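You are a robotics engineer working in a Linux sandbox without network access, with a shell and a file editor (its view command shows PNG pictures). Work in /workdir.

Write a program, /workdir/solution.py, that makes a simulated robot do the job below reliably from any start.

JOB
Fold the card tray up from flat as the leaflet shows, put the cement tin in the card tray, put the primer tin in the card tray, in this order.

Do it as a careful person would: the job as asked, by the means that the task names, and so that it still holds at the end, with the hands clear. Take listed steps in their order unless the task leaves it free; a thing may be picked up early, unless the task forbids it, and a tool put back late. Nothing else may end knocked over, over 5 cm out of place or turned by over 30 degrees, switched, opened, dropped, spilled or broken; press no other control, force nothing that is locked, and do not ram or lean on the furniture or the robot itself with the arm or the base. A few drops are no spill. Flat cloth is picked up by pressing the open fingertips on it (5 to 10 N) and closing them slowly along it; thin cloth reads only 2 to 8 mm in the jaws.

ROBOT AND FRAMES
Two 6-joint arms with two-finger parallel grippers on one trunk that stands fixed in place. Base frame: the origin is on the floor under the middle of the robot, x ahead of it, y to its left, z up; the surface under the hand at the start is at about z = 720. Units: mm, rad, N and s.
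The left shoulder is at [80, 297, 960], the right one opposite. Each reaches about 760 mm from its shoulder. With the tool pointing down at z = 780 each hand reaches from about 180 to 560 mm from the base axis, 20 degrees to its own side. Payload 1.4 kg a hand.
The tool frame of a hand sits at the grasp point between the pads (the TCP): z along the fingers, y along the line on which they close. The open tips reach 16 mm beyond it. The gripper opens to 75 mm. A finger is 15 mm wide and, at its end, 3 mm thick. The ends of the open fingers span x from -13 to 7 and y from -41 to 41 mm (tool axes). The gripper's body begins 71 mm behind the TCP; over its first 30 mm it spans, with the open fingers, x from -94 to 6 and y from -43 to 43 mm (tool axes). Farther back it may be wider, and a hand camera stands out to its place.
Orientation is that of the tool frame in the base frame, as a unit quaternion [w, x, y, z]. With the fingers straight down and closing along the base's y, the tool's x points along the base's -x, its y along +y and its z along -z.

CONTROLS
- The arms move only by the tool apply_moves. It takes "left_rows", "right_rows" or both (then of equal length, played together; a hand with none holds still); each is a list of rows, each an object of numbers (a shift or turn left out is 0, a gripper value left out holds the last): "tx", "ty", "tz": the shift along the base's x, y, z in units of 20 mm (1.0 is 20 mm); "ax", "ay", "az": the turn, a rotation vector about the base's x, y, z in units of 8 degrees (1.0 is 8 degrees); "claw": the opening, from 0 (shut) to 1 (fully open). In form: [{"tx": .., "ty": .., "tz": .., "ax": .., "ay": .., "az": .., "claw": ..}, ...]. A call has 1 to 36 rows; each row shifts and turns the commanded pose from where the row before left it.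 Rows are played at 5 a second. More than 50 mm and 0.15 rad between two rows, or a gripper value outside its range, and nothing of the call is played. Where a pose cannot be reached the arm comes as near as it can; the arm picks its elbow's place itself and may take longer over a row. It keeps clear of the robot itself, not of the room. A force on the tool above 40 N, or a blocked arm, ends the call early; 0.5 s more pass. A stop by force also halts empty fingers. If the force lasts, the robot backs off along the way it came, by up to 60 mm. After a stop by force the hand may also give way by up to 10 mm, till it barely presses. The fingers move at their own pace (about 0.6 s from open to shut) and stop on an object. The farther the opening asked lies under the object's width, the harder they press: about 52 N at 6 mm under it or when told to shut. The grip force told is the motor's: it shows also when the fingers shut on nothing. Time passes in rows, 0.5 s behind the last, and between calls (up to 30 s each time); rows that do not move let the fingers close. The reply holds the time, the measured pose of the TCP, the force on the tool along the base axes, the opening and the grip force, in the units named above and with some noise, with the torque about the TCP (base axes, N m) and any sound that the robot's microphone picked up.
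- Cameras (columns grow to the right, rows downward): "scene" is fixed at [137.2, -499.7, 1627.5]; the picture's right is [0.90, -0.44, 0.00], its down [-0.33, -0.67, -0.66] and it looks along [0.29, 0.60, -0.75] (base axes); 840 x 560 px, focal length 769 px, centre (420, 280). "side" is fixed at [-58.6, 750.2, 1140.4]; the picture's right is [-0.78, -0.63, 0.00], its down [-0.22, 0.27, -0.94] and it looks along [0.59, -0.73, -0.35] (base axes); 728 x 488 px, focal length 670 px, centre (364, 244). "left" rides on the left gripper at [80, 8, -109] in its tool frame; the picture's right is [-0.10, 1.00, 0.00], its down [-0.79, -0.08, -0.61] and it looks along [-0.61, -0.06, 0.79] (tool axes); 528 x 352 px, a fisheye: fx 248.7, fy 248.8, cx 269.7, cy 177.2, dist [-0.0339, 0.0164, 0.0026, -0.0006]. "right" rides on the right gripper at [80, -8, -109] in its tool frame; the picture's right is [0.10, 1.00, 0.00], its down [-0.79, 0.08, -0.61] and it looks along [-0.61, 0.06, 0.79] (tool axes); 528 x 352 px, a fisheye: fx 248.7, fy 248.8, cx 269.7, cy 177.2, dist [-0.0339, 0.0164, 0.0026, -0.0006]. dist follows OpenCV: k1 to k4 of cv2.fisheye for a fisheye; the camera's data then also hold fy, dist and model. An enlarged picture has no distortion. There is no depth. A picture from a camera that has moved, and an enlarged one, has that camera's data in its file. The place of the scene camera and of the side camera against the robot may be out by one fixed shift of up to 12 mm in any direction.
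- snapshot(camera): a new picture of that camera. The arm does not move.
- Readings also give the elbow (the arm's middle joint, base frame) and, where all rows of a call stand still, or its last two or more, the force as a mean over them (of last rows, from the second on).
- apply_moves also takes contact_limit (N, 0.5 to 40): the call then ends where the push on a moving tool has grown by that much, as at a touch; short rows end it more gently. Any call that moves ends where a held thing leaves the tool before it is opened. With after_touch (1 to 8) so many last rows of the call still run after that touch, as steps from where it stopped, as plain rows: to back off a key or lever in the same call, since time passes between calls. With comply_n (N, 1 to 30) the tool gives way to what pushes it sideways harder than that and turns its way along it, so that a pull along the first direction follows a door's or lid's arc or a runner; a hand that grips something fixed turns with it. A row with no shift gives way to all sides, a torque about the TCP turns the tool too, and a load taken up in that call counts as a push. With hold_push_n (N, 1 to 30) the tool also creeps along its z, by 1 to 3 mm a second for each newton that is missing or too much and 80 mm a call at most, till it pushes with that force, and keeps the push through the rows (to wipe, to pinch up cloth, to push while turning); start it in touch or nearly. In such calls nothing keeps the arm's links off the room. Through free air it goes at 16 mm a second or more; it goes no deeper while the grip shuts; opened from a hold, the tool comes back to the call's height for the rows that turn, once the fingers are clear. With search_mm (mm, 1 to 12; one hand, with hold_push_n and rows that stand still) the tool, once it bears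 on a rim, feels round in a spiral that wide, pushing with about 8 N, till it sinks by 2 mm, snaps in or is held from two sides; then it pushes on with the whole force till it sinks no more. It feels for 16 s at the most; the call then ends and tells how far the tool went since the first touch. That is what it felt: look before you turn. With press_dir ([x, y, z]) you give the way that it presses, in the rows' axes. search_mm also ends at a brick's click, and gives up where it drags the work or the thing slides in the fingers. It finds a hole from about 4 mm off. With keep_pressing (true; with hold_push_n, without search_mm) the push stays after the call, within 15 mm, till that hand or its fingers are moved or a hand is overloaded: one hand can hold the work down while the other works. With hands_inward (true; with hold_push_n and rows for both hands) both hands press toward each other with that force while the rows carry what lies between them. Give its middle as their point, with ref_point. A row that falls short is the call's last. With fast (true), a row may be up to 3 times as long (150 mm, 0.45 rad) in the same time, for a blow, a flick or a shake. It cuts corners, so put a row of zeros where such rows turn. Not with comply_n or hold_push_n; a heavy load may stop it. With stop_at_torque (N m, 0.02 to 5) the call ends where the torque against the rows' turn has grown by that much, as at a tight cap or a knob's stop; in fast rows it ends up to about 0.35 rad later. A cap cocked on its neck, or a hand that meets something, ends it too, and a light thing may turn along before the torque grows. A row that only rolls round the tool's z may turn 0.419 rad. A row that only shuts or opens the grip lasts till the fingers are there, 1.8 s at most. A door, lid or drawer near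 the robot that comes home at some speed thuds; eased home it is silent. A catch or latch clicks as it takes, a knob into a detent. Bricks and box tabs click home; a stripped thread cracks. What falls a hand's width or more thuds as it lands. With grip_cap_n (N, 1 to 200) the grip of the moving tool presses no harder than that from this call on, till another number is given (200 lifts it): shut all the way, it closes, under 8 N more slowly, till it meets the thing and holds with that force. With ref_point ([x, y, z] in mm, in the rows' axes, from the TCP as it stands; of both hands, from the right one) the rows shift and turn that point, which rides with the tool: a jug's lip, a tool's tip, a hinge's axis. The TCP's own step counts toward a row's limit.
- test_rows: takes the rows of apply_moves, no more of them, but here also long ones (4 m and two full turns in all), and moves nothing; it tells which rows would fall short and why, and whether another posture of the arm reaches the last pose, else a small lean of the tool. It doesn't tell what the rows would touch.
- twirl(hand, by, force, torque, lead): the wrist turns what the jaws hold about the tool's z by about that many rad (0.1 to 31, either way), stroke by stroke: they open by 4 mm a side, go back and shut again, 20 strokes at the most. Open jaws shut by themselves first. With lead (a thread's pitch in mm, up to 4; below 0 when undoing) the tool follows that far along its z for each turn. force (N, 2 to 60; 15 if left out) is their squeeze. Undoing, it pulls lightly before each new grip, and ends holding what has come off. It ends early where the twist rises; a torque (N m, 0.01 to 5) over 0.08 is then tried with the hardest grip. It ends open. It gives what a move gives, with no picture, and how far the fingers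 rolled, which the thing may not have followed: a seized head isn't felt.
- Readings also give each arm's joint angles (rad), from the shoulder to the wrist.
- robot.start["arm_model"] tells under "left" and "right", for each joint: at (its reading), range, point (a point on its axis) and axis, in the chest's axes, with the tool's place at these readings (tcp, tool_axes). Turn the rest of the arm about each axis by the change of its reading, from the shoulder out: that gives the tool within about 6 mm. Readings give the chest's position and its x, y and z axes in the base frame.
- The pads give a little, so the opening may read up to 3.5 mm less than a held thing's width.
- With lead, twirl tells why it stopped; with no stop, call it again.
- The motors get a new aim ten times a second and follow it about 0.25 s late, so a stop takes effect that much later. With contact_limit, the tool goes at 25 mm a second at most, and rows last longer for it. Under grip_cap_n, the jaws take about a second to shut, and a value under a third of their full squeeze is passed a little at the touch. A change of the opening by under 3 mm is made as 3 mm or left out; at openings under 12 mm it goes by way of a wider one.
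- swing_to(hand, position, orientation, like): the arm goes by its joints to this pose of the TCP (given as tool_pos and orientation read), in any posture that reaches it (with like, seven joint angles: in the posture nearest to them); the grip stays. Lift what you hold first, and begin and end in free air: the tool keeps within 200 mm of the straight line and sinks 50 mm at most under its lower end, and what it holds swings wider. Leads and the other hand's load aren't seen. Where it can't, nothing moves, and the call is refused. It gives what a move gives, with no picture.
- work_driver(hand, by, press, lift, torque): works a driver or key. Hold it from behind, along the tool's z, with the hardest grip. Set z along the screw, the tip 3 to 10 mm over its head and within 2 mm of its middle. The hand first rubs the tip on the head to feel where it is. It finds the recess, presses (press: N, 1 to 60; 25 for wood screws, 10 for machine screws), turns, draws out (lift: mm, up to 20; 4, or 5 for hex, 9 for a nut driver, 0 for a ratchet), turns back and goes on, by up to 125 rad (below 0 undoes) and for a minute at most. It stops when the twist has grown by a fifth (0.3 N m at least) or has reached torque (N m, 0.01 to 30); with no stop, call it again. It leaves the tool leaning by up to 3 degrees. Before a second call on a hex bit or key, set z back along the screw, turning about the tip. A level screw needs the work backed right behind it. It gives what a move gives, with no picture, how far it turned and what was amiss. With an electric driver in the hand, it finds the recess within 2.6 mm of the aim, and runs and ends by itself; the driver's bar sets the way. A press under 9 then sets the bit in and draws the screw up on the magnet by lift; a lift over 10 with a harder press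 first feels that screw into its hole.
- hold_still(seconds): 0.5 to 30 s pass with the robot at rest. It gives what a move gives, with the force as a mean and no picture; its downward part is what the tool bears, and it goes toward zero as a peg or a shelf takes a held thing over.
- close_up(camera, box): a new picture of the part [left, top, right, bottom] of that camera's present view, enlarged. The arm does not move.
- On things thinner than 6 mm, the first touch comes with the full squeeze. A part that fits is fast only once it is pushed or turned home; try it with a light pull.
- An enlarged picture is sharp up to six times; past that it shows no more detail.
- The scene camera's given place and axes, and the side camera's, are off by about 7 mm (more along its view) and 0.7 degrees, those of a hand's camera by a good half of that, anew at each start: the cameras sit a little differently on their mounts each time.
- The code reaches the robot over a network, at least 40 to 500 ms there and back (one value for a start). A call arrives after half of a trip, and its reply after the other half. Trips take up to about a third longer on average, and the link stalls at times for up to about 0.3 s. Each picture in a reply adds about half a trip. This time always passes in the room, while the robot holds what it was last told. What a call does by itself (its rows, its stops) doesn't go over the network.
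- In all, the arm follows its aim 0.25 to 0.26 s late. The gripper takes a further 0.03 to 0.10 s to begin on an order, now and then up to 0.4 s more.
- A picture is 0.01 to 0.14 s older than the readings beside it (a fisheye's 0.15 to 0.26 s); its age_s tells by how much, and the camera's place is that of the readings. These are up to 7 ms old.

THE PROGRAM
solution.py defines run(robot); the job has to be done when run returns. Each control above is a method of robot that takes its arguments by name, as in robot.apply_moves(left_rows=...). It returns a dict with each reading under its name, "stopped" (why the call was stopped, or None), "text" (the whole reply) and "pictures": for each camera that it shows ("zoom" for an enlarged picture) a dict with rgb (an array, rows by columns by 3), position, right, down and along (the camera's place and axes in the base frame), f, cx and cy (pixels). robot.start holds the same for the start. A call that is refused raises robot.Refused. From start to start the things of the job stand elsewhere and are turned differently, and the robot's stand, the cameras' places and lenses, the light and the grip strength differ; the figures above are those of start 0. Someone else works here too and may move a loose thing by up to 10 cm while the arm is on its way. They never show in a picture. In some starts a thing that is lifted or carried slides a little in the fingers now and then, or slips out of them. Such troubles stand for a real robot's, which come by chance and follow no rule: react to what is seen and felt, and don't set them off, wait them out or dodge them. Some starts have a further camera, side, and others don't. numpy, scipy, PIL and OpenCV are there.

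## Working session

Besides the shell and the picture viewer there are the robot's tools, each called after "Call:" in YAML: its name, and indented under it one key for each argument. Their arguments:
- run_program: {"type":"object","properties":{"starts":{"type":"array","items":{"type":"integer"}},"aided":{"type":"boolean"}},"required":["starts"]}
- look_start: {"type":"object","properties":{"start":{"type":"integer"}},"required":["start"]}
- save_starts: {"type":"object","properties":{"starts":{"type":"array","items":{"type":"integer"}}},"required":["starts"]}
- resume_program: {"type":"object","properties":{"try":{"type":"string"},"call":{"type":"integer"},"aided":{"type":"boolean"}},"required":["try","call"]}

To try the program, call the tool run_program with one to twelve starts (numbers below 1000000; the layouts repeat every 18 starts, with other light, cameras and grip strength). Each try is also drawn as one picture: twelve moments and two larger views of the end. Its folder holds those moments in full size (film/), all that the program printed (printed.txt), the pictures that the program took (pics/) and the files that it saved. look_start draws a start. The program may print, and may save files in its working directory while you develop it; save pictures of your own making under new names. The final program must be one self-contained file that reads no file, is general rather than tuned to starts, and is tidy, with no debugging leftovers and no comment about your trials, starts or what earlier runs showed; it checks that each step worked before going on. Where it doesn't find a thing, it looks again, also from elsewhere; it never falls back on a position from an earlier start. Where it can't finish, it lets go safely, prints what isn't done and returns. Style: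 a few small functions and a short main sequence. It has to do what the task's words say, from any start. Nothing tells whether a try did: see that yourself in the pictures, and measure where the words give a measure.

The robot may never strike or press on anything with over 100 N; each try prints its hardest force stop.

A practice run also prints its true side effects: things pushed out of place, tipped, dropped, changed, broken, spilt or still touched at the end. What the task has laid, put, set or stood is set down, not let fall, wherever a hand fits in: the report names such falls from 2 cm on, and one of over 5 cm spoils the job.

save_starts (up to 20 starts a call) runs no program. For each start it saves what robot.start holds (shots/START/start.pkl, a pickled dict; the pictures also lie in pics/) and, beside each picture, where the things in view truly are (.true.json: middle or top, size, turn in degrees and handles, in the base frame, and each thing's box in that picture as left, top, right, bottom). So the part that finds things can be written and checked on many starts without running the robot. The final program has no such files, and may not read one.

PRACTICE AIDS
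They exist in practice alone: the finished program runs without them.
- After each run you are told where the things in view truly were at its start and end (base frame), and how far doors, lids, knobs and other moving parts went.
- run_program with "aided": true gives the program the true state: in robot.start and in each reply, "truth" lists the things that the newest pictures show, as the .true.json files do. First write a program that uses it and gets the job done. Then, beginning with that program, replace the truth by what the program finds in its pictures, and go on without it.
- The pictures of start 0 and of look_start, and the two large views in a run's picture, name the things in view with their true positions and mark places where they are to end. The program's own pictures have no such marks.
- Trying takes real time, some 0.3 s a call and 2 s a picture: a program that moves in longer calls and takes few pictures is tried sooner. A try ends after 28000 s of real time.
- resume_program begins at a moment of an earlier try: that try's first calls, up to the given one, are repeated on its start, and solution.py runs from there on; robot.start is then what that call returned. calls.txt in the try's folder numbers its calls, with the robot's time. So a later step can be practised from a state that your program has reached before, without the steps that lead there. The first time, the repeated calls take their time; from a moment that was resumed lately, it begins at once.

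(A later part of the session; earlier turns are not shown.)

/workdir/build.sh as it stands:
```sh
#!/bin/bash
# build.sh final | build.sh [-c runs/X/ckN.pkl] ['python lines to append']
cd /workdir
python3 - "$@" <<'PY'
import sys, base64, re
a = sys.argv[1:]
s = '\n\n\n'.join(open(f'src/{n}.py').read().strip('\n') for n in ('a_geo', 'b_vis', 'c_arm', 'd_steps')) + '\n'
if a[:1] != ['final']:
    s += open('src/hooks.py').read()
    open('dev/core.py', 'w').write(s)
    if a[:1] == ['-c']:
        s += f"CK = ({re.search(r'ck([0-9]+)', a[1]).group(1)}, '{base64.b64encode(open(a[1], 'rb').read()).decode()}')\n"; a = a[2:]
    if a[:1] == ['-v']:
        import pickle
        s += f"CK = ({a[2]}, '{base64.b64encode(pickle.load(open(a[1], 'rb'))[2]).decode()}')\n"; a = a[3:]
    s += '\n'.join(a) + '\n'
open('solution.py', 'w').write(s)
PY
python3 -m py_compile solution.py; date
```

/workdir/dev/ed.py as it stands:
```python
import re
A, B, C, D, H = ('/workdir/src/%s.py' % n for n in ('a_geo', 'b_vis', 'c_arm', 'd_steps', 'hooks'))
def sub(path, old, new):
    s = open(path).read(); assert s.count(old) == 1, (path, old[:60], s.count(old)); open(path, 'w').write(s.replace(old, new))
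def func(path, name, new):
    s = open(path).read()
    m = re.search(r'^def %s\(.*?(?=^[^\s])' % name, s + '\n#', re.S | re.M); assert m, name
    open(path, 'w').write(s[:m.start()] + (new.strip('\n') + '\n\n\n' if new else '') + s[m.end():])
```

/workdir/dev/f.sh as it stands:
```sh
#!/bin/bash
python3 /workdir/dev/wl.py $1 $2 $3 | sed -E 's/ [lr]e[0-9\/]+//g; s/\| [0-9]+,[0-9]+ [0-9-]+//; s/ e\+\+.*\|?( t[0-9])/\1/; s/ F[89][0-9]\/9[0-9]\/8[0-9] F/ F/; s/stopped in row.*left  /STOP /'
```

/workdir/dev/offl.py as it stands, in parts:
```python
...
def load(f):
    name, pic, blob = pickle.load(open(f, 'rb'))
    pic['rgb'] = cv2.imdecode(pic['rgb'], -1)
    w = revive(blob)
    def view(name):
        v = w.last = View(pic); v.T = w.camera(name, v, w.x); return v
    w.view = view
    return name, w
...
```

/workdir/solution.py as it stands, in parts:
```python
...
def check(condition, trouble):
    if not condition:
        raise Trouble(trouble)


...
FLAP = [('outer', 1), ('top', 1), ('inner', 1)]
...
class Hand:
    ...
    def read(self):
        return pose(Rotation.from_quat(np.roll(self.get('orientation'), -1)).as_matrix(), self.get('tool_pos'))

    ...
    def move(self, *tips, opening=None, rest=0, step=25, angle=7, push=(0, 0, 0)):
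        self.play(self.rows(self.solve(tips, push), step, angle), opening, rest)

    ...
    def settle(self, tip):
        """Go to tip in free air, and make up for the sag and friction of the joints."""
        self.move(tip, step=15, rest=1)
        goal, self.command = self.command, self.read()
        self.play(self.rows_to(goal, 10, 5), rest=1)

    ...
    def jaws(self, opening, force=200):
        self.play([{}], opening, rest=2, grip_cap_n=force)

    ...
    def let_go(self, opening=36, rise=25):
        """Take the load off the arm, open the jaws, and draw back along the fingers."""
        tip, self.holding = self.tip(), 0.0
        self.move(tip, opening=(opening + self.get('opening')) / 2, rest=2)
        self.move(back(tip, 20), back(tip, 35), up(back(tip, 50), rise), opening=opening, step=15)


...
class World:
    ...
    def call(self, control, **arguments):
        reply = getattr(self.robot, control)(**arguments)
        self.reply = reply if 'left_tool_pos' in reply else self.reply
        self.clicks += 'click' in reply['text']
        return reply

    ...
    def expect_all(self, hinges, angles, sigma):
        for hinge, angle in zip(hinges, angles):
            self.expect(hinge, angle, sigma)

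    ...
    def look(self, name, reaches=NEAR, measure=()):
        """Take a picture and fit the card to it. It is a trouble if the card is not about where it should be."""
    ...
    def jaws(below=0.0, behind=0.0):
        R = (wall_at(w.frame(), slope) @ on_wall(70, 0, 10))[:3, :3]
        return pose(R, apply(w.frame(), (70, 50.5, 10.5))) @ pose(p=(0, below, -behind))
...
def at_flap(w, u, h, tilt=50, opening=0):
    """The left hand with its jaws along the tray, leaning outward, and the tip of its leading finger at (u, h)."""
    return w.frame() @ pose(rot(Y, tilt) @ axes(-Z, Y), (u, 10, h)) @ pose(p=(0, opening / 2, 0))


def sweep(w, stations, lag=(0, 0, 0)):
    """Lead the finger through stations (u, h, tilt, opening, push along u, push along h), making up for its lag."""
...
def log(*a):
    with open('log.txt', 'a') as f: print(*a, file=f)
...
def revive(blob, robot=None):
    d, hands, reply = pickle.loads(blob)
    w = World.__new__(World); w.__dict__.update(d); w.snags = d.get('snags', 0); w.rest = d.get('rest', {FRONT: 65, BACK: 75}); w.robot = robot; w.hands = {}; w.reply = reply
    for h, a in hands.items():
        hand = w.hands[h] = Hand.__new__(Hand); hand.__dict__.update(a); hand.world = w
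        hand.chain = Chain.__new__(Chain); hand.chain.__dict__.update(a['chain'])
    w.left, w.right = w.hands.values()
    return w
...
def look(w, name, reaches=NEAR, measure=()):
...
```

```bash
cd /workdir && cat dev/wl.py; dev/f.sh 061_start2 410 456; echo; dev/f.sh 061_start3 222 270
```

```text
#!/usr/bin/env python3
"""wl.py RUN first_call last_call : compact WATCH log (walls, flap angles only)"""
import sys, re
L = open(f'/workdir/runs/{sys.argv[1]}/log.txt').read().split('\n'); a, b = int(sys.argv[2]), int(sys.argv[3]); n = 0; out = []
def tr(s):
    m = re.search(r'\[ *(-?\d+) +(-?\d+) +(-?\d+)\] (\S+) t(\S+) ?(.*)', s)
    if not m: return ''
    d = dict(x.split('=') for x in m.group(6).split()); g = lambda *k: '/'.join(d.get(x, '0') for x in k)
    r = f"{m.group(1)},{m.group(2)} {float(m.group(4)):.0f} t{m.group(5)} w{g('fw','bw')}"
    for e in 'lr':
        r += f" {e}e{g(e+'fe', e+'be')}" + (f" F{g(e+'ow', e+'wt', e+'iw')}" if e + 'ow' in d else '')
    return r
for l in L:
    m = re.match(r'(\d+) ', l)
    if m: n = int(m.group(1))
    if not a <= n <= b: continue
    if l.startswith('      true'): out[-1] += ' | ' + tr(l)
    elif 'LOOK' in l: out.append(re.sub(r' +', ' ', l.split('| true')[0].replace('cpu', '').replace('agree', '')) + '| ' + tr(l.split('| true')[1]))
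    elif m: 
        m = re.match(r'(\d+) \S+ (\w) (\d+) (.*?) ?-> (\[.*?\]) (\[.*?\]) F (\[.*?\]) o (\S+) ?(.*)', l); c = lambda s: ','.join(str(int(float(x))) for x in s[1:-1].split())
        out.append(f"{m[1]} {m[2]} {c(m[5])} F{c(m[7])} o{m[8]} {m[9][:50]}".strip())
    else: out.append(l[:110])
print('\n'.join(out))
410 LOOK l 0.88 0.2 [392.2 263.4 112.8] w+=88 w-=89 t0 w88/89 F47/29/0 F90/92/88
411 l 185,9,66 F0,2,-1 o24.6g0  t0 w88/89 F47/29/0 F90/92/88
413 l 186,9,63 F-3,-4,2 o24.6g0  t0 w88/89 F47/29/0 F90/92/88
415 l 154,11,58 F0,1,1 o24.6g0  t0 w88/89 F51/30/0 F90/92/88
417 l 133,10,59 F0,2,-1 o38.4g0  t0 w88/89 F70/31/0 F90/92/88
419 l 106,11,54 F0,2,1 o38.4g0  t0 w88/89 F90/38/0 F90/92/88
421 l 100,11,44 F1,2,2 o31.5g1  t0 w88/89 F90/70/8 F90/92/88
423 l 99,10,36 F1,2,4 o26.9g1  t0 w88/89 F90/99/12 F90/92/88
425 l 92,11,32 F0,0,2 o39.8g1  t0 w88/89 F90/98/10 F90/92/88
427 l 92,10,22 F0,-1,3 o37.0g1  t0 w88/89 F90/99/30 F90/92/88
429 l 98,9,12 F-5,-2,2 o31.5g0  t0 w88/89 F90/99/50 F90/92/88
431 l 100,9,12 F-1,-1,4 o24.4g3  t0 w88/89 F89/98/57 F90/92/88
433 l 98,9,12 F-2,-1,2 o24.2g2  t0 w88/89 F89/98/57 F90/92/88
435 l 105,9,13 F1,1,0 o11.3g4 STOP t0 w88/89 F89/70/106 F90/92/88
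437 l 105,9,7 F-1,0,7 o11.5g4  t0 w88/89 F89/70/106 F90/92/88
439 l 106,9,7 F0,0,8 o8.7g22  t0 w88/88 F90/69/110 F90/92/88
441 l 105,8,3 F0,0,2 o16.8g0  t0 w88/88 F89/70/104 F90/92/88
443 l 102,11,13 F-1,2,-2 o17.0g1  t0 w88/88 F88/74/95 F90/92/88
445 l 102,10,12 F0,0,0 o17.0g1  t0 w88/88 F88/74/94 F90/92/88
447 l 103,9,11 F5,1,-2 o13.1g0  t0 w88/88 F89/70/105 F90/92/88
449 l 105,9,4 F0,0,4 o10.8g4  t0 w88/88 F89/70/107 F90/92/88
451 l 105,9,4 F0,0,7 o8.7g28  t0 w88/88 F90/68/111 F90/92/88
453 l 104,9,2 F0,-2,0 o16.8g1 stopped in row 1 (left hand): the force on the too  t0 w88/88 F89/71/102 F90/92/88
   stand clear <run_path>.Trouble: stopped in row 1 (left hand): the force on the tool passed its limit at 40 
455 l 103,9,2 F0,-1,0 o35.9g0  t0 w88/88 F88/71/89 F90/92/88

223 l 64,-49,15 F-1,0,1 o19.0g0  t0 w89/86 F46/29/0
225 l 80,-48,81 F-1,-1,-2 o36.1g0  t0 w89/86 F46/29/0
227 l 127,1,109 F0,0,-1 o74.9g0  t0 w89/86 F46/29/0
229 LOOK l 0.94 0.7 [425.7 269.4 110.8] w+=86 w-=90 t0 w89/86 F46/29/0
230 r -102,-6,4 F-2,-2,9 o2.3g60  t0 w88/85 F46/29/0
232 l 187,13,109 F-1,-2,0 o24.7g0  t0 w88/85 F46/29/0
234 LOOK l 0.94 0.2 [423.6 269.5 110.3] w+=87 w-=89 t0 w88/85 F46/29/0
235 l 184,13,60 F-1,-1,1 o24.7g0  t0 w88/85 F46/29/0
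237 l 186,9,63 F-1,-2,1 o24.7g0  t0 w88/85 F46/29/0
239 l 154,9,58 F0,1,0 o24.7g0  t0 w88/85 F49/29/0
241 l 134,11,58 F0,2,0 o37.6g0  t0 w88/85 F67/30/0
243 l 107,12,54 F0,1,-1 o37.6g0  t0 w88/85 F87/36/0
245 l 97,11,45 F1,2,4 o30.8g1  t0 w88/85 F90/62/7
247 l 98,11,35 F1,2,6 o27.0g1  t0 w88/85 F90/99/11
249 l 92,9,32 F2,1,1 o39.9g0  t0 w88/85 F90/98/9
251 l 89,8,24 F2,1,2 o37.2g0  t0 w88/85 F90/99/26
253 l 99,7,16 F0,-1,4 o31.2g0  t0 w88/86 F90/98/53
255 l 98,7,10 F0,-2,2 o25.5g1  t0 w88/85 F89/98/58
257 l 97,8,9 F-1,-1,0 o26.2g1  t0 w88/85 F88/96/61
259 l 101,7,10 F2,1,1 o12.2g6  t0 w88/85 F89/70/105
261 l 102,8,8 F-2,-2,10 o12.2g5  t0 w88/85 F89/70/105
263 l 104,8,7 F1,-1,8 o9.1g10  t0 w88/85 F89/75/104
265 l 104,11,1 F1,-1,0 o17.1g0 stopped in row 1 (left hand): the force on the too  t0 w88/85 F89/77/101
   stand clear <run_path>.Trouble: stopped in row 1 (left hand): the force on the tool passed its limit at 40 
267 l 105,11,1 F1,1,0 o36.1g0  t0 w88/85 F89/78/100
269 l 105,10,166 F0,0,-1 o36.1g0  t0 w88/85 F89/78/100
```

```bash
cd /workdir && cat > dev/latch.py <<'EOF'
#!/usr/bin/env python3
"""latch.py RUN... : the squeeze part of each roll"""
import sys, re, subprocess
for run in sys.argv[1:]:
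    L = subprocess.run(['/workdir/dev/f.sh', run, '0', '9999'], capture_output=True, text=True).stdout.split('\n')
    i = 0
    while i < len(L):
        m = re.match(r'(\d+) l (\d+),(\d+),(\d+) .* o(2[3-7])\.', L[i])
        if m and int(m[4]) < 19 and 85 < int(m[2]) < 112:
            print('==', run); j = i
            while j < len(L) and j < i + 30:
                l = re.sub(r' t0 ', ' ', L[j]); l = re.sub(r' F(89|90)/9[0-9]/8[0-9]( |$)(?=.*F\d+/)', ' ', l); l = re.sub(r'(F\d+/\d+/\d+) F(89|90)/(9|8)[0-9]/(8|9)[0-9]$', r'\1', l)
                print(l)
                if 'click' in L[j] or 'stand clear' in L[j]: print(L[j + 1][:80]); break
                j += 1
            i = j + 3
        i += 1
EOF
chmod +x dev/latch.py; dev/latch.py 061_start26 061_start34 061_start27 061_start32; dev/latch.py 061_start2 | head -16
```

```text
== 061_start26
306 l 97,9,11 F0,-1,4 o25.3g1  w88/90 F90/99/57
308 l 98,9,11 F0,0,2 o24.9g0  w88/90 F88/89/70
310 l 103,8,10 F0,1,0 o11.0g0 STOP t1 w88/90 F89/69/108
312 l 104,9,2 F0,-1,4 o11.2g0  w88/90 F89/69/108
314 l 105,9,1 F0,0,5 o9.0g10  w88/89 F90/69/110
316 l 105,9,2 F-1,0,0 o17.2g0  w88/89 F89/69/108
318 l 101,9,16 F1,0,-2 o17.2g0  w88/89 F89/69/108
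320 l 101,8,12 F0,0,1 o17.2g0  w88/89 F89/69/108
322 l 102,8,12 F-1,0,0 o10.6g2  w88/89 F89/69/108
324 l 104,7,4 F1,0,4 o10.8g3  w88/89 F89/69/108
326 l 104,7,4 F0,0,6 o8.8g19  w88/89 F90/69/110
328 l 104,7,5 F0,0,1 o16.9g0  w88/89 F89/69/108
330 l 102,10,14 F0,1,0 o16.9g0  w88/89 F89/69/108
332 l 102,7,12 F0,0,0 o16.9g0  w88/89 F89/69/108
334 l 102,8,12 F0,1,3 o8.8g21 STOP w88/89 F90/69/110
336 l 105,8,2 F3,-1,2 o9.7g2  w88/89 F89/75/104
338 l 105,8,1 F0,-1,3 o8.8g29  w88/89 F89/76/104
340 l 105,8,2 F0,1,1 o16.7g0  w88/89 F89/76/102
342 l 103,8,16 F5,0,-3 o16.7g0  w88/89 F89/77/101
344 l 102,8,11 F3,1,-1 o16.7g0  w88/89 F89/77/101
346 l 103,8,11 F0,1,1 o9.2g9  w88/89 F89/78/101
348 l 104,8,10 F1,0,11 o9.2g9
   NOTE heard: click  w88/89 F89/80/99
350 l 104,8,10 F1,0,10 o8.8g34  t0 w88/89 F89/80/100
== 061_start26
461 l 100,8,12 F0,-1,3 o24.6g1  w89/89 F90/99/56
463 l 99,8,11 F3,2,1 o24.9g1  w89/89 F90/99/57
465 l 107,9,11 F0,-1,1 o11.7g0 STOP t1 w89/89 F89/70/108
467 l 106,11,1 F-1,0,3 o11.7g0  t1 w89/89 F89/69/108
469 l 107,11,1 F-1,0,3 o9.0g10  w89/89 F90/69/110
471 l 107,11,1 F0,1,4 o17.2g0  w89/89 F89/70/106
473 l 103,12,14 F0,0,-1 o17.2g0  w89/89 F89/70/105
475 l 103,10,13 F-1,0,2 o17.2g1  w89/89 F89/70/105
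477 l 104,10,12 F-1,1,2 o10.8g3  w89/89 F90/69/108
479 l 106,10,3 F1,0,5 o10.8g3  w89/89 F89/70/108
481 l 106,10,3 F-1,0,5 o8.8g19  w89/89 F90/69/110
483 l 106,10,4 F0,0,0 o16.9g0  w89/89 F89/70/104
485 l 103,11,13 F-1,1,-2 o17.2g1  w89/89 F88/73/95
487 l 103,11,11 F-1,1,1 o17.2g1  w89/89 F88/73/95
489 l 102,9,11 F3,1,-1 o13.0g0  w89/89 F89/74/106
491 l 106,9,1 F-1,0,4 o9.5g2
   NOTE heard: click  w89/89 F89/81/99
493 l 106,9,1 F1,0,4 o8.8g30  t0 w89/89 F90/80/99
== 061_start34
255 l 98,8,11 F0,-1,3 o24.9g0  w88/87 F90/99/56
257 l 96,8,12 F1,1,2 o24.9g1  w88/87 F90/99/56
259 l 101,8,13 F1,1,3 o13.5g11  w88/87 F89/72/100
261 l 102,8,12 F2,0,11 o13.3g10  w88/87 F89/72/100
263 l 104,8,10 F1,-1,11 o9.3g10
   NOTE heard: click  w88/87 F89/80/99
265 l 104,14,6 F2,1,-1 o22.2g0  t0 w88/87 F89/80/98
== 061_start34
374 l 99,9,13 F0,0,4 o24.9g1  w88/89 F90/99/56
376 l 98,9,13 F-1,-1,4 o24.9g2  w88/89 F90/99/56
378 l 104,8,11 F0,1,-1 o11.6g3 STOP w88/89 F89/70/106
380 l 106,8,5 F0,2,5 o11.8g3  w88/89 F89/70/106
382 l 107,8,5 F0,-1,6 o9.1g9  w88/89 F89/70/109
384 l 107,10,2 F1,0,5 o17.1g0  w88/89 F89/77/101
386 l 102,10,15 F0,1,-1 o17.1g0  w88/89 F89/78/100
388 l 102,9,12 F0,1,2 o17.1g0  w88/89 F89/78/100
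390 l 104,9,12 F-2,0,1 o10.3g2  w88/89 F89/79/99
392 l 106,9,2 F0,0,5 o10.3g0
   NOTE heard: click  w88/89 F89/81/98
394 l 106,9,2 F2,-1,5 o8.7g25  t0 w88/89 F90/82/97 F90/92/87
== 061_start27
267 l 98,8,12 F-2,-3,6 o25.4g2  w88/88 F90/99/57
269 l 96,8,13 F-1,-1,1 o25.2g1  w88/88 F90/98/57
271 l 101,8,13 F-1,0,2 o12.2g9  w88/88 F89/69/104
273 l 102,8,13 F0,0,12 o12.0g8  w88/88 F89/68/110
275 l 102,10,2 F0,1,5 o10.8g25  w88/88 F90/68/108
277 l 105,10,2 F1,1,6 o16.8g0  w88/88 F89/69/107
279 l 104,9,15 F0,-1,-1 o16.8g0  w88/88 F89/69/107
281 l 103,9,10 F-2,0,1 o16.8g0  w88/88 F89/69/107
283 l 103,9,10 F1,-1,1 o10.8g0  w88/88 F89/69/108
285 l 104,9,2 F-1,0,6 o10.8g1  w88/88 F89/69/108
287 l 104,9,2 F1,0,6 o8.8g18  w88/88 F89/70/109
289 l 107,9,2 F-1,0,6 o16.8g0  w88/88 F89/75/105
291 l 103,10,14 F-1,0,0 o16.8g0  w88/88 F89/76/102
293 l 103,8,12 F-1,1,0 o16.8g0  w88/88 F89/77/101
295 l 103,8,10 F0,0,-1 o8.8g24
   NOTE heard: click  w88/88 F89/80/98
297 l 104,9,2 F1,-1,5 o9.6g2  t0 w88/88 F89/82/98
== 061_start27
410 l 100,8,13 F0,0,4 o23.8g3  w89/88 F89/98/57
412 l 99,8,14 F4,2,0 o23.8g3  w89/88 F89/98/57
414 l 106,9,14 F2,2,-1 o12.6g4 STOP t1 w89/88 F90/72/108
416 l 106,10,2 F0,0,4 o11.2g0  w89/88 F89/79/99
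418 l 106,11,2 F0,0,6 o8.8g30
   NOTE heard: click  w89/88 F90/81/98
420 l 108,11,2 F0,1,2 o22.6g0  t0 w89/88 F89/81/97
== 061_start32
255 l 97,9,10 F-3,-2,3 o25.6g1  w90/87 F90/99/57
257 l 97,9,11 F5,0,0 o26.2g0  w90/87 F88/98/58
259 l 101,9,10 F0,1,1 o12.5g8  w90/87 F89/70/104
261 l 103,9,8 F0,-2,9 o12.5g7  w90/87 F89/70/105
263 l 104,9,7 F0,-1,9 o9.0g13  w90/87 F89/71/108
265 l 105,10,1 F1,-1,8 o17.0g0  w90/87 F89/77/101
267 l 103,6,16 F0,1,0 o17.0g0  w90/87 F89/78/100
269 l 103,6,10 F1,1,0 o17.0g0  w90/87 F89/78/100
271 l 102,6,10 F0,2,1 o10.2g1  w90/87 F89/79/100
273 l 104,7,1 F-2,-1,7 o10.1g0
   NOTE heard: click  w90/87 F89/81/98
275 l 104,7,1 F-2,-1,7 o8.8g27  t0 w90/87 F89/82/98
== 061_start32
386 l 100,8,11 F0,0,3 o25.3g1  w89/89 F90/99/56
388 l 98,8,11 F0,-1,2 o25.3g1  w89/89 F90/99/56
390 l 105,9,11 F-2,-1,0 o14.2g0 STOP t1 w89/89 F89/70/108
392 l 106,11,1 F0,0,4 o11.4g0  w89/89 F89/69/108
394 l 107,11,1 F0,0,4 o8.6g37  w89/89 F90/73/106
396 l 108,11,1 F-1,0,4 o16.6g0  w89/89 F89/77/101
398 l 103,9,17 F-1,1,-1 o16.6g0  w89/89 F89/78/100
400 l 103,8,13 F1,1,1 o16.6g0  w89/89 F89/79/100
402 l 105,9,12 F0,1,1 o10.9g0
   NOTE heard: click  w89/89 F89/80/98
404 l 107,10,1 F1,0,4 o10.7g0  t0 w89/89 F89/81/97 F90/92/87
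== 061_start2
277 l 98,8,10 F0,-1,2 o25.3g1  w89/88 F88/98/59
279 l 96,9,10 F0,-2,1 o25.3g1  w89/88 F88/98/58
281 l 102,8,11 F0,0,1 o11.5g0 STOP t1 w89/88 F89/69/107
283 l 103,10,1 F1,0,3 o11.5g0  t1 w89/88 F89/69/107
285 l 104,10,1 F0,0,4 o8.7g21  w89/88 F90/69/110
287 l 105,10,1 F0,-1,5 o16.8g0  w89/88 F89/69/108
289 l 102,7,17 F0,1,-1 o16.8g0  w89/88 F89/69/108
291 l 101,8,12 F1,0,1 o16.8g0  w89/88 F89/69/108
293 l 102,8,11 F-2,0,0 o10.8g0  w89/88 F89/69/108
295 l 105,10,1 F-2,-1,3 o10.8g0  w89/88 F89/75/104
297 l 105,10,1 F1,-1,4 o8.5g36  w89/88 F90/76/104
299 l 106,9,1 F0,-1,5 o16.6g0  w89/88 F89/76/102
301 l 103,9,16 F0,0,-2 o16.6g0  w89/88 F89/76/102
303 l 103,9,11 F-1,0,0 o16.6g0  w89/88 F89/76/102
305 l 103,9,11 F0,1,0 o9.4g1  w89/88 F89/79/101
```

```bash
cd /workdir && dev/f.sh 061_start2 455 475 | cut -c1-130; echo ...; dev/f.sh 061_start2 690 772 | sed -E 's/ F90\/9[0-9]\/8[0-9]$//; s/ t0//' | cut -c1-110; echo; dev/f.sh 061_start3 270 312 | cut -c1-140
```

```text
455 l 103,9,2 F0,-1,0 o35.9g0  t0 w88/88 F88/71/89 F90/92/88
457 l 102,8,164 F1,1,-1 o35.9g0  t0 w88/88 F51/56/63 F90/91/88
459 l 214,-23,219 F-3,-2,-2 o35.9g0  t0 w88/88 F51/56/63 F90/91/88
461 r -100,-14,13 F0,1,0 o35.9g0  t0 w88/88 F51/56/63 F89/90/88
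463 r -100,0,156 F-1,-3,-2 o35.9g0  t0 w88/88 F51/56/63 F89/90/88
465 r -357,216,217 F4,3,2 o35.9g0  t0 w88/88 F51/56/63
467 l 39,93,178 F2,0,0 o74.8g0  t0 w88/88 F51/56/63 F89/90/88
472 LOOK l 0.97 0.3 [391.7 262.1 113.5] w+=87 w-=86 t0 w88/88 F51/56/63 F89/90/88
473 l 130,-1,102 F0,-1,1 o74.8g0  t0 w88/88 F51/56/63 F89/90/88
475 LOOK l 0.91 1.0 [390.9 263.1 113.3] w+=87 w-=89 t0 w88/88 F51/56/63 F89/90/88
...
691 r -104,-13,16 F-1,-2,0 o8.7g36  w90/88 F51/47/64 F89/89/91
693 l 130,1,111 F0,0,-1 o75.0g0  w90/88 F51/47/64 F89/89/91
695 LOOK l 0.92 0.7 [399.4 255.5 112.9] w+=89 w-=89 w90/88 F51/47/64 F89/89/91
696 r -102,-11,14 F-3,-4,9 o9.0g36  w90/88 F51/47/64 F90/89/90
698 l 189,11,111 F0,-1,1 o25.1g0  w90/88 F51/47/64 F90/89/90
700 LOOK l 0.86 0.2 [399.3 255.5 113. ] w+=89 w-=89 w90/88 F51/47/64 F90/89/90
701 l 186,12,63 F0,-1,1 o25.1g0  w90/88 F51/47/64 F90/89/90
703 l 186,10,63 F0,-1,1 o25.1g0  w90/88 F51/47/64 F90/89/90
705 l 155,9,60 F-1,0,0 o25.1g0  w90/88 F51/47/64 F90/89/90
707 l 133,12,58 F1,1,0 o38.2g0  w90/88 F51/47/64 F90/89/90
709 l 106,11,62 F0,4,4 o38.0g0  w90/88 F76/47/64 F90/89/90
711 l 104,10,37 F1,2,2 o31.1g2  w90/88 F70/51/70 F90/89/90
713 l 98,9,30 F2,2,3 o26.7g0  w90/88 F83/38/99 F90/89/90
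715 l 92,10,29 F1,1,-1 o39.8g0  w90/88 F78/38/89 F90/89/90
717 l 91,10,23 F-1,0,1 o36.8g1  w90/88 F83/38/98 F90/89/90
719 l 99,10,14 F0,-1,2 o31.1g1  w90/88 F87/54/102 F90/89/90
721 l 99,10,11 F0,0,1 o25.1g0  w90/88 F88/56/105 F90/89/90
723 l 99,10,10 F-1,-1,0 o25.1g1  w90/88 F88/56/105 F90/89/90
725 l 102,10,9 F0,1,0 o11.3g1  w90/88 F90/61/115 F90/89/90
727 l 104,9,1 F2,-1,8 o11.3g0  w90/88 F90/63/114 F90/89/90
729 l 104,9,1 F1,0,5 o9.2g8  w90/88 F90/63/115 F90/89/90
731 l 105,9,1 F1,0,6 o17.0g0  w90/88 F89/63/113 F90/89/90
733 l 100,8,13 F1,0,-1 o17.2g1  w90/88 F89/60/107 F90/89/90
735 l 100,8,13 F1,0,2 o17.2g1  w90/88 F89/60/107 F90/89/90
737 l 102,8,11 F1,-1,2 o10.3g2  w90/88 F90/63/114 F90/89/90
739 l 104,8,1 F0,0,4 o10.3g0  w90/88 F90/64/114 F90/89/90
741 l 104,8,1 F-1,-1,5 o8.5g36  w90/88 F90/64/114 F90/89/90
743 l 105,8,1 F0,-1,5 o16.8g0  w90/88 F89/64/112 F90/89/90
745 l 100,8,15 F-1,-1,-2 o16.8g1  w90/88 F89/60/107 F90/89/90
747 l 100,8,13 F-1,-1,2 o16.8g0  w90/88 F89/60/108 F90/89/90
749 l 103,7,12 F2,0,0 o13.1g1  w90/88 F90/64/111 F90/89/90
751 l 104,7,12 F-1,-3,13 o8.5g49  w90/88 F90/65/114 F90/89/90
753 l 104,7,12 F-1,-1,13 o8.5g30  w90/88 F90/65/114 F90/89/90
755 l 104,8,1 F1,-1,4 o16.8g0  w90/88 F89/64/111 F90/89/90
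757 l 100,9,14 F-1,0,-1 o16.8g1  w90/88 F89/60/107 F90/89/90
759 l 100,8,13 F0,0,2 o16.8g0  w90/88 F89/60/107 F90/89/90
761 l 103,8,13 F0,0,2 o9.0g9  w90/88 F90/64/115 F90/89/90
763 l 104,8,11 F0,-1,9 o9.0g9  w90/88 F90/64/115 F90/89/90
765 l 104,8,11 F-1,-1,11 o8.5g36  w90/88 F90/64/114 F90/89/90
767 l 105,9,2 F1,-1,3 o17.7g1  w90/88 F89/63/111 F90/89/90
769 l 99,8,16 F3,1,-3 o17.0g1  w90/88 F89/59/107 F90/89/90
771 l 97,7,15 F1,0,0 o26.0g0  w90/88 F87/57/99 F90/89/90

271 l 220,19,216 F1,-1,-2 o36.1g0  t0 w88/85 F89/78/100
273 r -100,-12,8 F-1,-1,0 o36.1g0  t0 w88/82 F89/79/100
275 r -101,4,159 F-1,-2,0 o36.1g0  t0 w88/82 F89/79/100
277 r -363,236,216 F5,2,2 o36.1g0  t0 w88/82 F89/79/100
279 l 42,113,180 F2,1,-1 o74.9g0  t0 w88/82 F89/79/100
284 LOOK l 0.88 0.2 [431.3 244.8 112. ] w+=69 w-=83 t0 w88/82 F89/79/100
285 l -130,-4,101 F4,-3,0 o74.9g0  t0 w88/82 F89/79/100
287 LOOK l 0.89 0.8 [431.8 252.1 111.8] w+=81 w-=87 t0 w88/82 F89/79/100
288 l 131,1,97 F2,0,0 o74.9g0  t0 w88/82
290 LOOK l 0.89 0.9 [433.9 251.1 111.7] w+=89 w-=74 t0 w88/82 F89/79/100
291 l 2,54,78 F-1,0,0 o39.9g0  t0 w88/82 F89/79/100
293 LOOK l 0.89 0.2 [434.3 252. 111.8] w+=88 w-=75 t0 w88/82 F89/79/100
294 l -1,52,29 F0,0,1 o39.9g0  t0 w88/82 F89/79/100
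296 l 1,53,18 F1,0,0 o39.9g0  t0 w88/82 F89/79/100
298 l 0,52,18 F-1,0,1 o39.9g0  t0 w88/82 F89/79/100
300 l 0,52,18 F0,1,1 o2.3g60  t0 w82/89 F89/79/99
302 l 27,58,18 F1,-1,2 o1.9g60  t0 w82/90 F89/79/99
304 l -1,51,17 F0,0,0 o19.0g0  t0 w82/82 F89/79/99
306 l 0,54,89 F0,1,-1 o36.1g0  t0 w82/82 F89/79/99
308 l 129,-1,100 F0,-1,0 o74.9g0  t0 w82/82 F89/79/99
310 LOOK l 0.87 0.2 [421.7 264. 99.9] w+=81 w-=75 t0 w82/82 F89/79/99
311 l 162,-58,73 F-1,-1,1 o39.9g0  t0 w82/82 F89/79/99
```

```bash
cd /workdir && sed -n 48,62p runs/061_start26/log.txt | cut -c1-200; grep -n LOOK runs/061_start26/log.txt | sed -n 6,16p | cut -c1-200
```

```text
60 LOOK l  agree 0.98 cpu 0.2 [328.3 479.8  89.4] w-=76 | true [334 477 722] -91.0 t0 bw=75
DONE fold_first_wall True call 60 95s [334 477 722] -91.0 t0 bw=75
===== fold_second_wall
61 102s l 25 [75] -> [ 71.  50. 103.] [-10.   0. -56.] F [-2. -5.  1.] o 75.0g0 
62 105s l 11  -> [ 80. 103.  39.] [-10. -44. -35.] F [ 0. -2. -0.] o 75.0g0 
63 LOOK l  agree 0.97 cpu 0.2 [329.2 479.8  89.1] w-=76 | true [334 477 722] -91.0 t0 bw=75
64 107s l 4  -> [75. 61.  6.] [ -9. -44. -35.] F [-1.  1.  1.] o 75.0g0 
65 108s l 2  -> [72. 52.  6.] [-10. -44. -35.] F [-2.  2. -1.] o 75.0g0 
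66 109s l 2  -> [69. 53.  7.] [-10. -44. -35.] F [ 0.  1. -1.] o 75.0g0 
67 110s l 1  -> [70. 52. 10.] [-10. -44. -35.] F [-1.  1. -1.] o 75.0g0 
68 112s l 3 [0] -> [69. 47. 17.] [-10. -46. -33.] F [-1. -0.  0.] o 2.2g53 
69 LOOK l FAILED agree 0.87 cpu 0.3 [342.2 479.6  89.1] w+=36 w-=76 | true [350 474 725] -92.0 t3 bw=74 fw=31
   stand clear <run_path>.Trouble: the card is not where it was
70 114s l 4 [36] -> [69. 59. 19.] [-10. -46. -32.] F [-0.  1. -1.] o 36.3g0 
71 116s l 11  -> [ 70.  74. 160.] [-11. -46. -32.] F [ 0. -0. -2.] o 36.3g0 
38:50 LOOK l  agree 0.83 cpu 0.3 [348.3 491.5  94.3] w+=36 | true [356 490 724] 95.0 t2 bw=31
48:60 LOOK l  agree 0.98 cpu 0.2 [328.3 479.8  89.4] w-=76 | true [334 477 722] -91.0 t0 bw=75
53:63 LOOK l  agree 0.97 cpu 0.2 [329.2 479.8  89.1] w-=76 | true [334 477 722] -91.0 t0 bw=75
59:69 LOOK l FAILED agree 0.87 cpu 0.3 [342.2 479.6  89.1] w+=36 w-=76 | true [350 474 725] -92.0 t3 bw=74 fw=31
67:79 LOOK l  agree 0.99 cpu 0.3 [348.  474.   87.3] w+=12 w-=75 | true [353 474 721] -93.0 t0 bw=74 fw=11
69:81 LOOK l  agree 0.99 cpu 0.5 [346.2 475.2  87.3] w+=11 w-=75 | true [353 474 721] -93.0 t0 bw=74 fw=11
71:83 LOOK l  agree 0.99 cpu 0.4 [346.2 475.3  87.2] w+=11 w-=74 | true [353 474 721] -93.0 t0 bw=74 fw=11
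73:85 LOOK l  agree 0.99 cpu 0.2 [346.2 475.3  87.3] w+=13 w-=74 | true [353 474 721] -93.0 t0 bw=74 fw=11
82:97 LOOK l  agree 0.99 cpu 0.3 [322.7 478.7  90.8] w+=13 w-=74 | true [329 477 721] -89.0 t0 bw=74 fw=11
84:99 LOOK l  agree 0.99 cpu 0.4 [322.2 479.4  90.8] w+=13 w-=75 e-+=2 | true [329 477 721] -89.0 t0 bw=74 fw=11
86:101 LOOK l  agree 0.99 cpu 0.5 [322.3 479.2  90.8] w+=12 w-=74 e-+=2 | true [329 477 721] -89.0 t0 bw=74 fw=11
```

```bash
cd /workdir
python3 - <<'EOF'
exec(open('dev/ed.py').read())
func(D, 'latch_flap', '''
def latch_flap(w):
    """Squeeze the rolled flap and stroke its inner wall down, till the tab has found the slot and clicks."""
    def astride(gap, h, press=0):
        hand.move(at_flap(w, 110.5 - gap, h, 0, gap), step=5, rest=1, push=-press * Z)
    hand, clicks = w.left, w.clicks
    astride(18, 10)
    for gap in (11.5, 9.9, 9.4, 10.4, 9.1, 9.9, 9.4, 10.4, 9.1, 9.7):
        hand.jaws(gap)
        astride(10, 10, 11)
        hand.jaws(6)
        if w.clicks > clicks:
            break
        astride(10, 10)
        hand.jaws(17)
        astride(17, 28, -3)
    hand.let_go()
    check(w.clicks > clicks, 'the tab did not click')
    w.expect_all(FLAP, (90, 88, 92), 1)
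    w.expect_all([*WALLS, ('ear', 1, 1), ('ear', 1, -1)], [89] * 4, 1.5)
''')
EOF
for s in 2 3 26 27 32 34; do echo $s $(grep -B1 "LOOK" runs/061_start$s/log.txt | grep -A1 "l [0-9]* \[25\]" | grep LOOK | cut -d' ' -f1); done
cat > dev/multi.py <<'EOF'
#!/usr/bin/env python3
"""multi.py experiment.py RUN:CALL ... : solution.py that picks the saved state whose time matches and runs experiment(w)"""
import sys, pickle, base64, subprocess, zlib
subprocess.run(['./build.sh'], cwd='/workdir')
s = open('/workdir/solution.py').read(); cks = {}
for a in sys.argv[2:]:
    run, call = a.split(':'); blob = pickle.load(open(f'/workdir/runs/{run}/v{int(call):03d}.pkl', 'rb'))[2]
    r = pickle.loads(blob)[2]; cks[tuple(r['left_tool_pos'])] = base64.b64encode(zlib.compress(blob)).decode()
s += f'''
CKS = {cks!r}
def run(robot):
    import zlib
    key = min(CKS, key=lambda k: np.linalg.norm(np.subtract(k, robot.start['left_tool_pos'])))
    w = revive(zlib.decompress(base64.b64decode(CKS[key])), robot); w.reply = robot.start; w.step = 'x'
    try: experiment(w)
    except Trouble as t: print(t)
WATCH = ('x',)
''' + open(sys.argv[1]).read()
open('/workdir/solution.py', 'w').write(s)
EOF
cat > dev/x_latch.py <<'EOF'
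def experiment(w):
    w.look('left')
    w.left.settle(at_flap(w, 178, 72, 47, 25))
    sweep(w, [(150, 64, 50, 25, -1.5, 0.7), (122, 76, 50, 38, -2, 0), (98, 68, 50, 38, -3.5, -1), (89, 56, 40, 31, -3.5, -5), (87, 44, 25, 27, -3, -8),
              (74, 38, 18, 40, -3, -4), (73, 21, 6, 38, -2, -3), (80, 15, 0, 31, 0, -4), (86, 11, 0, 25, 0, -4)])
    latch_flap(w)
EOF
```

```text
2
3
26
27
32
34
```

```bash
cd /workdir && for s in 2 3 26 27 32 34; do echo $s $(grep -A2 " l [0-9]* \[25\] -> \[1[78][0-9]\. .* 1[01][0-9]\.\]" runs/061_start$s/log.txt | grep LOOK | cut -d' ' -f1); done
```

```text
2 256 410 700
3 234
26 285 440
27 246
32 234 365
34 234 353
```

```bash
cd /workdir && grep -n "LOOK" runs/061_start27/log.txt | tail -12 | cut -c1-60; python3 dev/multi.py dev/x_latch.py 061_start2:410 061_start2:256 061_start3:234 061_start26:285 061_start26:440 061_start27:246 061_start32:365 061_start32:234 061_start34:353; python3 -m py_compile solution.py; ls -la solution.py
```

```text
328:325 LOOK l  agree 0.91 cpu 0.2 [404.5 266.8 110.4] w+=88
337:334 LOOK l  agree 0.90 cpu 0.3 [397.9 272.2 -68.7] w+=89
342:337 LOOK r  agree 0.97 cpu 0.3 [397.3 271.1 111.2] w+=87
345:340 LOOK r  agree 0.93 cpu 0.2 [397.3 271.2 111.2] w+=87
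348:343 LOOK r  agree 0.80 cpu 0.2 [397.5 271.5 111.2] w+=87
389:384 LOOK l  agree 0.93 cpu 0.7 [397.4 267.4 110.9] w+=88
394:389 LOOK l  agree 0.88 cpu 0.2 [396.3 267.1 110.8] w+=88
448:442 LOOK l  agree 0.93 cpu 0.3 [398.7 268.9 110.2] w+=89
452:444 LOOK l  agree 0.87 cpu 0.2 [398.5 268.8 110.2] w+=89
461:453 LOOK l  agree 0.95 cpu 0.3 [357.3 188.2 100.4] w+=89
476:467 LOOK r  agree 0.94 cpu 0.3 [360.6 188.2 100.4] w+=88
500:490 LOOK r  agree 0.84 cpu 0.3 [360.6 190.3 101.1] w+=88
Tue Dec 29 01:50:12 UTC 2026
-rw-r--r-- 1 agent agent 284789 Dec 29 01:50 solution.py
```

Call:
resume_program:
  try: "061_start2"
  call: 410
  aided: true

```text
start 2: the program ran to its end; ended at 632 s after 59 calls; force stops 0; side effects: sales tray right side is still touched; sales tray right inner is still touched; picture: runs/062_start2/film.png
truly, at the start (base frame, mm): card tray middle [470.0, 183.0, 721.0], turned -90.0 degrees; cement tin middle [418.0, -167.0, 764.0], turned -148.0 degrees; card tray inside top [474.0, 183.0, 723.0], turned -90.0 degrees; primer tin middle [472.0, -251.0, 764.0], turned -148.0 degrees; card tray left front ear middle [396.0, 310.0, 721.0], turned to 0.0 degrees (shut 90.0, open 0.0); blue t-shirt middle [513.0, -506.0, 765.0], its own corners (two of the hem, then the upper outer ends) [[613.0, -550.0, 722.0], [580.0, -531.0, 721.0], [610.0, -466.0, 750.0], [610.0, -481.0, 724.0]], the middle of its top edge [455.0, -484.0, 798.0], 12% lying open; card tray left inner wall middle [470.0, 369.0, 721.0], turned to -0.0 degrees (shut 90.0, open 0.0); card tray left wall top middle [470.0, 343.0, 721.0], turned to -0.0 degrees (shut 90.0, open 0.0); card tray left outer wall middle [470.0, 315.0, 721.0], turned to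 0.0 degrees (shut 90.0, open 0.0); tin board middle [445.0, -209.0, 724.0], turned -148.0 degrees; card tray front wall middle [395.0, 183.0, 721.0], turned to -0.0 degrees (shut 90.0, open 0.0); card tray left back ear middle [544.0, 310.0, 721.0], turned to 0.0 degrees (shut 90.0, open 0.0)
truly, at the end (base frame, mm): card tray middle [387.0, 268.0, 722.0], turned -66.0 degrees; cement tin middle [418.0, -167.0, 764.0], turned -148.0 degrees; card tray inside top [391.0, 269.0, 723.0], turned -66.0 degrees; primer tin middle [472.0, -251.0, 764.0], turned -148.0 degrees; card tray right inner wall middle [428.0, 175.0, 746.0], turned to 89.1 degrees (shut 90.0, open 0.0); card tray right outer wall middle [430.0, 169.0, 746.0], turned to 90.4 degrees (shut 90.0, open 0.0); card tray right wall top middle [429.0, 172.0, 770.0], turned to 91.5 degrees (shut 90.0, open 0.0); card tray right back ear middle [456.0, 184.0, 745.0], turned to 89.8 degrees (shut 90.0, open 0.0); card tray right front ear middle [402.0, 160.0, 745.0], turned to 89.8 degrees (shut 90.0, open 0.0); card tray left wall top middle [345.0, 364.0, 770.0], turned to 80.2 degrees (shut 90.0, open 0.0); card tray left inner wall middle [346.0, 361.0, 747.0], turned to 98.8 degrees (shut 90.0, open 0.0); card tray left outer wall middle [344.0, 367.0, 746.0], turned to 89.5 degrees (shut 90.0, open 0.0); card tray left front ear middle [318.0, 352.0, 745.0], turned to 89.4 degrees (shut 90.0, open 0.0); card tray left back ear middle [372.0, 376.0, 745.0], turned to 89.4 degrees (shut 90.0, open 0.0); card tray back wall middle [435.0, 289.0, 746.0], turned to 89.0 degrees (shut 90.0, open 0.0); card tray front wall middle [339.0, 247.0, 746.0], turned to 89.0 degrees (shut 90.0, open 0.0)
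truly, parts that move: card tray left front ear turns from 90 (shut) to 0 (open) degrees: 0 at the start, -16.4 to 150.1 on the way, 89.4 at the end; card tray left inner wall turns from 90 (shut) to 0 (open) degrees: -0 at the start, -0 to 111.1 on the way, 98.8 at the end; card tray left wall top turns from 90 (shut) to 0 (open) degrees: -0 at the start, -0.1 to 99.7 on the way, 80.2 at the end; card tray left outer wall turns from 90 (shut) to 0 (open) degrees: 0 at the start, 0 to 90.6 on the way, 89.5 at the end; card tray front wall turns from 90 (shut) to 0 (open) degrees: -0 at the start, -0 to 147.4 on the way, 89 at the end; card tray left back ear turns from 90 (shut) to 0 (open) degrees: 0 at the start, 0 to 153.2 on the way, 89.4 at the end; card tray right front ear turns from 90 (shut) to 0 (open) degrees: 0 at the start, -16.1 to 151.8 on the way, 89.8 at the end; card tray back wall turns from 90 (shut) to 0 (open) degrees: -0 at the start, -0 to 127.6 on the way, 89 at the end
```

Call:
resume_program:
  try: "061_start26"
  call: 285
  aided: true

```text
start 26: the program ran to its end; ended at 528 s after 59 calls; force stops 0; side effects: sales tray is still touched; sales tray right front ear is still touched; sales tray right back ear is still touched; picture: runs/063_start26/film.png
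truly, at the start (base frame, mm): card tray middle [448.0, 215.0, 721.0], turned 112.0 degrees; cement tin middle [503.0, -154.0, 764.0], turned -70.0 degrees; card tray inside top [444.0, 213.0, 723.0], turned 112.0 degrees; primer tin middle [597.0, -121.0, 764.0], turned -70.0 degrees; blue t-shirt middle [514.0, -456.0, 765.0], its own corners (two of the hem, then the upper outer ends) [[613.0, -500.0, 722.0], [580.0, -481.0, 721.0], [610.0, -416.0, 750.0], [611.0, -431.0, 724.0]], the middle of its top edge [455.0, -434.0, 798.0], 12% lying open; card tray back wall middle [377.0, 187.0, 721.0], turned to -0.0 degrees (shut 90.0, open 0.0); card tray right back ear middle [332.0, 305.0, 721.0], turned to 0.0 degrees (shut 90.0, open 0.0); card tray right outer wall middle [399.0, 338.0, 721.0], turned to 0.0 degrees (shut 90.0, open 0.0); card tray right wall top middle [388.0, 363.0, 721.0], turned to -0.0 degrees (shut 90.0, open 0.0); card tray right inner wall middle [379.0, 388.0, 721.0], turned to -0.0 degrees (shut 90.0, open 0.0); card tray front wall middle [518.0, 243.0, 721.0], turned to -0.0 degrees (shut 90.0, open 0.0); card tray right front ear middle [470.0, 360.0, 721.0], turned to 0.0 degrees (shut 90.0, open 0.0); card tray left back ear middle [426.0, 69.0, 721.0], turned to 0.0 degrees (shut 90.0, open 0.0); card tray left outer wall middle [496.0, 92.0, 721.0], turned to 0.0 degrees (shut 90.0, open 0.0); card tray left wall top middle [507.0, 66.0, 721.0], turned to -0.0 degrees (shut 90.0, open 0.0); card tray left front ear middle [563.0, 124.0, 721.0], turned to 0.0 degrees (shut 90.0, open 0.0)
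truly, at the end (base frame, mm): card tray middle [405.0, 268.0, 722.0], turned -70.0 degrees; cement tin middle [503.0, -154.0, 764.0], turned -70.0 degrees; card tray inside top [409.0, 269.0, 723.0], turned -70.0 degrees; primer tin middle [597.0, -121.0, 764.0], turned -70.0 degrees; card tray right front ear middle [412.0, 159.0, 745.0], turned to 91.2 degrees (shut 90.0, open 0.0); card tray right back ear middle [468.0, 179.0, 744.0], turned to 91.1 degrees (shut 90.0, open 0.0); card tray right outer wall middle [450.0, 143.0, 722.0], turned to 1.0 degrees (shut 90.0, open 0.0); card tray left wall top middle [369.0, 367.0, 770.0], turned to 80.5 degrees (shut 90.0, open 0.0); card tray right wall top middle [459.0, 117.0, 723.0], turned to 0.1 degrees (shut 90.0, open 0.0); card tray left inner wall middle [370.0, 363.0, 747.0], turned to 98.5 degrees (shut 90.0, open 0.0); card tray left outer wall middle [368.0, 370.0, 746.0], turned to 89.5 degrees (shut 90.0, open 0.0); card tray left front ear middle [341.0, 356.0, 745.0], turned to 89.4 degrees (shut 90.0, open 0.0); card tray left back ear middle [397.0, 376.0, 744.0], turned to 89.4 degrees (shut 90.0, open 0.0); card tray right inner wall middle [468.0, 92.0, 723.0], turned to 0.1 degrees (shut 90.0, open 0.0); card tray front wall middle [356.0, 250.0, 746.0], turned to 88.6 degrees (shut 90.0, open 0.0); card tray back wall middle [453.0, 285.0, 746.0], turned to 89.9 degrees (shut 90.0, open 0.0)
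truly, parts that move: card tray back wall turns from 90 (shut) to 0 (open) degrees: -0 at the start, -0 to 139.4 on the way, 89.9 at the end; card tray right back ear turns from 90 (shut) to 0 (open) degrees: 0 at the start, -8.6 to 154.5 on the way, 91.1 at the end; card tray right outer wall turns from 90 (shut) to 0 (open) degrees: 0 at the start, -0.1 to 8.9 on the way, 1 at the end; card tray right wall top turns from 90 (shut) to 0 (open) degrees: -0 at the start, -0 to 0.1 on the way, 0.1 at the end; card tray right inner wall turns from 90 (shut) to 0 (open) degrees: -0 at the start, -0 to 0.1 on the way, 0.1 at the end; card tray front wall turns from 90 (shut) to 0 (open) degrees: -0 at the start, -0 to 125 on the way, 88.6 at the end; card tray right front ear turns from 90 (shut) to 0 (open) degrees: 0 at the start, 0 to 154.4 on the way, 91.2 at the end; card tray left back ear turns from 90 (shut) to 0 (open) degrees: 0 at the start, -4.2 to 155.4 on the way, 89.4 at the end
```

Call:
resume_program:
  try: "061_start27"
  call: 246
  aided: true

```text
start 27: the program ran to its end; ended at 505 s after 35 calls; force stops 0; side effects: sales tray is still touched; sales tray right front ear is still touched; sales tray right back ear is still touched; picture: runs/064_start27/film.png
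truly, at the start (base frame, mm): card tray middle [387.0, 292.0, 721.0], turned 64.0 degrees; cement tin middle [475.0, -94.0, 764.0], turned 95.0 degrees; card tray inside top [384.0, 294.0, 723.0], turned 64.0 degrees; primer tin middle [375.0, -104.0, 764.0], turned 95.0 degrees; blue t-shirt middle [464.0, -406.0, 765.0], its own corners (two of the hem, then the upper outer ends) [[563.0, -450.0, 722.0], [530.0, -431.0, 721.0], [560.0, -366.0, 750.0], [561.0, -381.0, 724.0]], the middle of its top edge [405.0, -384.0, 798.0], 12% lying open; card tray back wall middle [319.0, 324.0, 721.0], turned to -0.0 degrees (shut 90.0, open 0.0); card tray left back ear middle [266.0, 209.0, 721.0], turned to 0.0 degrees (shut 90.0, open 0.0); card tray left outer wall middle [330.0, 172.0, 721.0], turned to 0.0 degrees (shut 90.0, open 0.0); card tray left wall top middle [318.0, 148.0, 721.0], turned to -0.0 degrees (shut 90.0, open 0.0); card tray left inner wall middle [307.0, 124.0, 721.0], turned to -0.0 degrees (shut 90.0, open 0.0); card tray front wall middle [456.0, 259.0, 721.0], turned to -0.0 degrees (shut 90.0, open 0.0); card tray left front ear middle [400.0, 145.0, 721.0], turned to 0.0 degrees (shut 90.0, open 0.0); card tray right back ear middle [375.0, 438.0, 721.0], turned to 0.0 degrees (shut 90.0, open 0.0); card tray right outer wall middle [444.0, 411.0, 721.0], turned to 0.0 degrees (shut 90.0, open 0.0); card tray right wall top middle [456.0, 436.0, 721.0], turned to -0.0 degrees (shut 90.0, open 0.0); card tray right front ear middle [509.0, 375.0, 721.0], turned to 0.0 degrees (shut 90.0, open 0.0)
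truly, at the end (base frame, mm): card tray middle [404.0, 272.0, 722.0], turned -68.0 degrees; cement tin middle [475.0, -94.0, 764.0], turned 95.0 degrees; card tray inside top [407.0, 273.0, 724.0], turned -68.0 degrees; primer tin middle [375.0, -104.0, 764.0], turned 95.0 degrees; card tray right front ear middle [414.0, 163.0, 745.0], turned to 90.9 degrees (shut 90.0, open 0.0); card tray right back ear middle [470.0, 185.0, 746.0], turned to 90.7 degrees (shut 90.0, open 0.0); card tray right outer wall middle [452.0, 148.0, 723.0], turned to 1.0 degrees (shut 90.0, open 0.0); card tray left wall top middle [364.0, 369.0, 770.0], turned to 81.6 degrees (shut 90.0, open 0.0); card tray right wall top middle [462.0, 123.0, 723.0], turned to 0.0 degrees (shut 90.0, open 0.0); card tray left inner wall middle [366.0, 366.0, 748.0], turned to 97.4 degrees (shut 90.0, open 0.0); card tray left outer wall middle [363.0, 373.0, 746.0], turned to 89.4 degrees (shut 90.0, open 0.0); card tray left front ear middle [337.0, 358.0, 745.0], turned to 89.4 degrees (shut 90.0, open 0.0); card tray right inner wall middle [472.0, 98.0, 724.0], turned to 0.0 degrees (shut 90.0, open 0.0); card tray left back ear middle [393.0, 380.0, 745.0], turned to 89.4 degrees (shut 90.0, open 0.0); card tray front wall middle [355.0, 252.0, 746.0], turned to 88.4 degrees (shut 90.0, open 0.0); card tray back wall middle [452.0, 291.0, 747.0], turned to 88.0 degrees (shut 90.0, open 0.0)
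truly, parts that move: card tray back wall turns from 90 (shut) to 0 (open) degrees: -0 at the start, -0 to 139.3 on the way, 88 at the end; card tray left back ear turns from 90 (shut) to 0 (open) degrees: 0 at the start, -4.1 to 151.3 on the way, 89.4 at the end; card tray left outer wall turns from 90 (shut) to 0 (open) degrees: 0 at the start, -1.3 to 90.7 on the way, 89.4 at the end; card tray left wall top turns from 90 (shut) to 0 (open) degrees: -0 at the start, -0 to 99.9 on the way, 81.6 at the end; card tray left inner wall turns from 90 (shut) to 0 (open) degrees: -0 at the start, -0 to 109.5 on the way, 97.4 at the end; card tray front wall turns from 90 (shut) to 0 (open) degrees: -0 at the start, -0 to 125.2 on the way, 88.4 at the end; card tray left front ear turns from 90 (shut) to 0 (open) degrees: 0 at the start, 0 to 152.2 on the way, 89.4 at the end; card tray right back ear turns from 90 (shut) to 0 (open) degrees: 0 at the start, -6.4 to 148.3 on the way, 90.7 at the end
```

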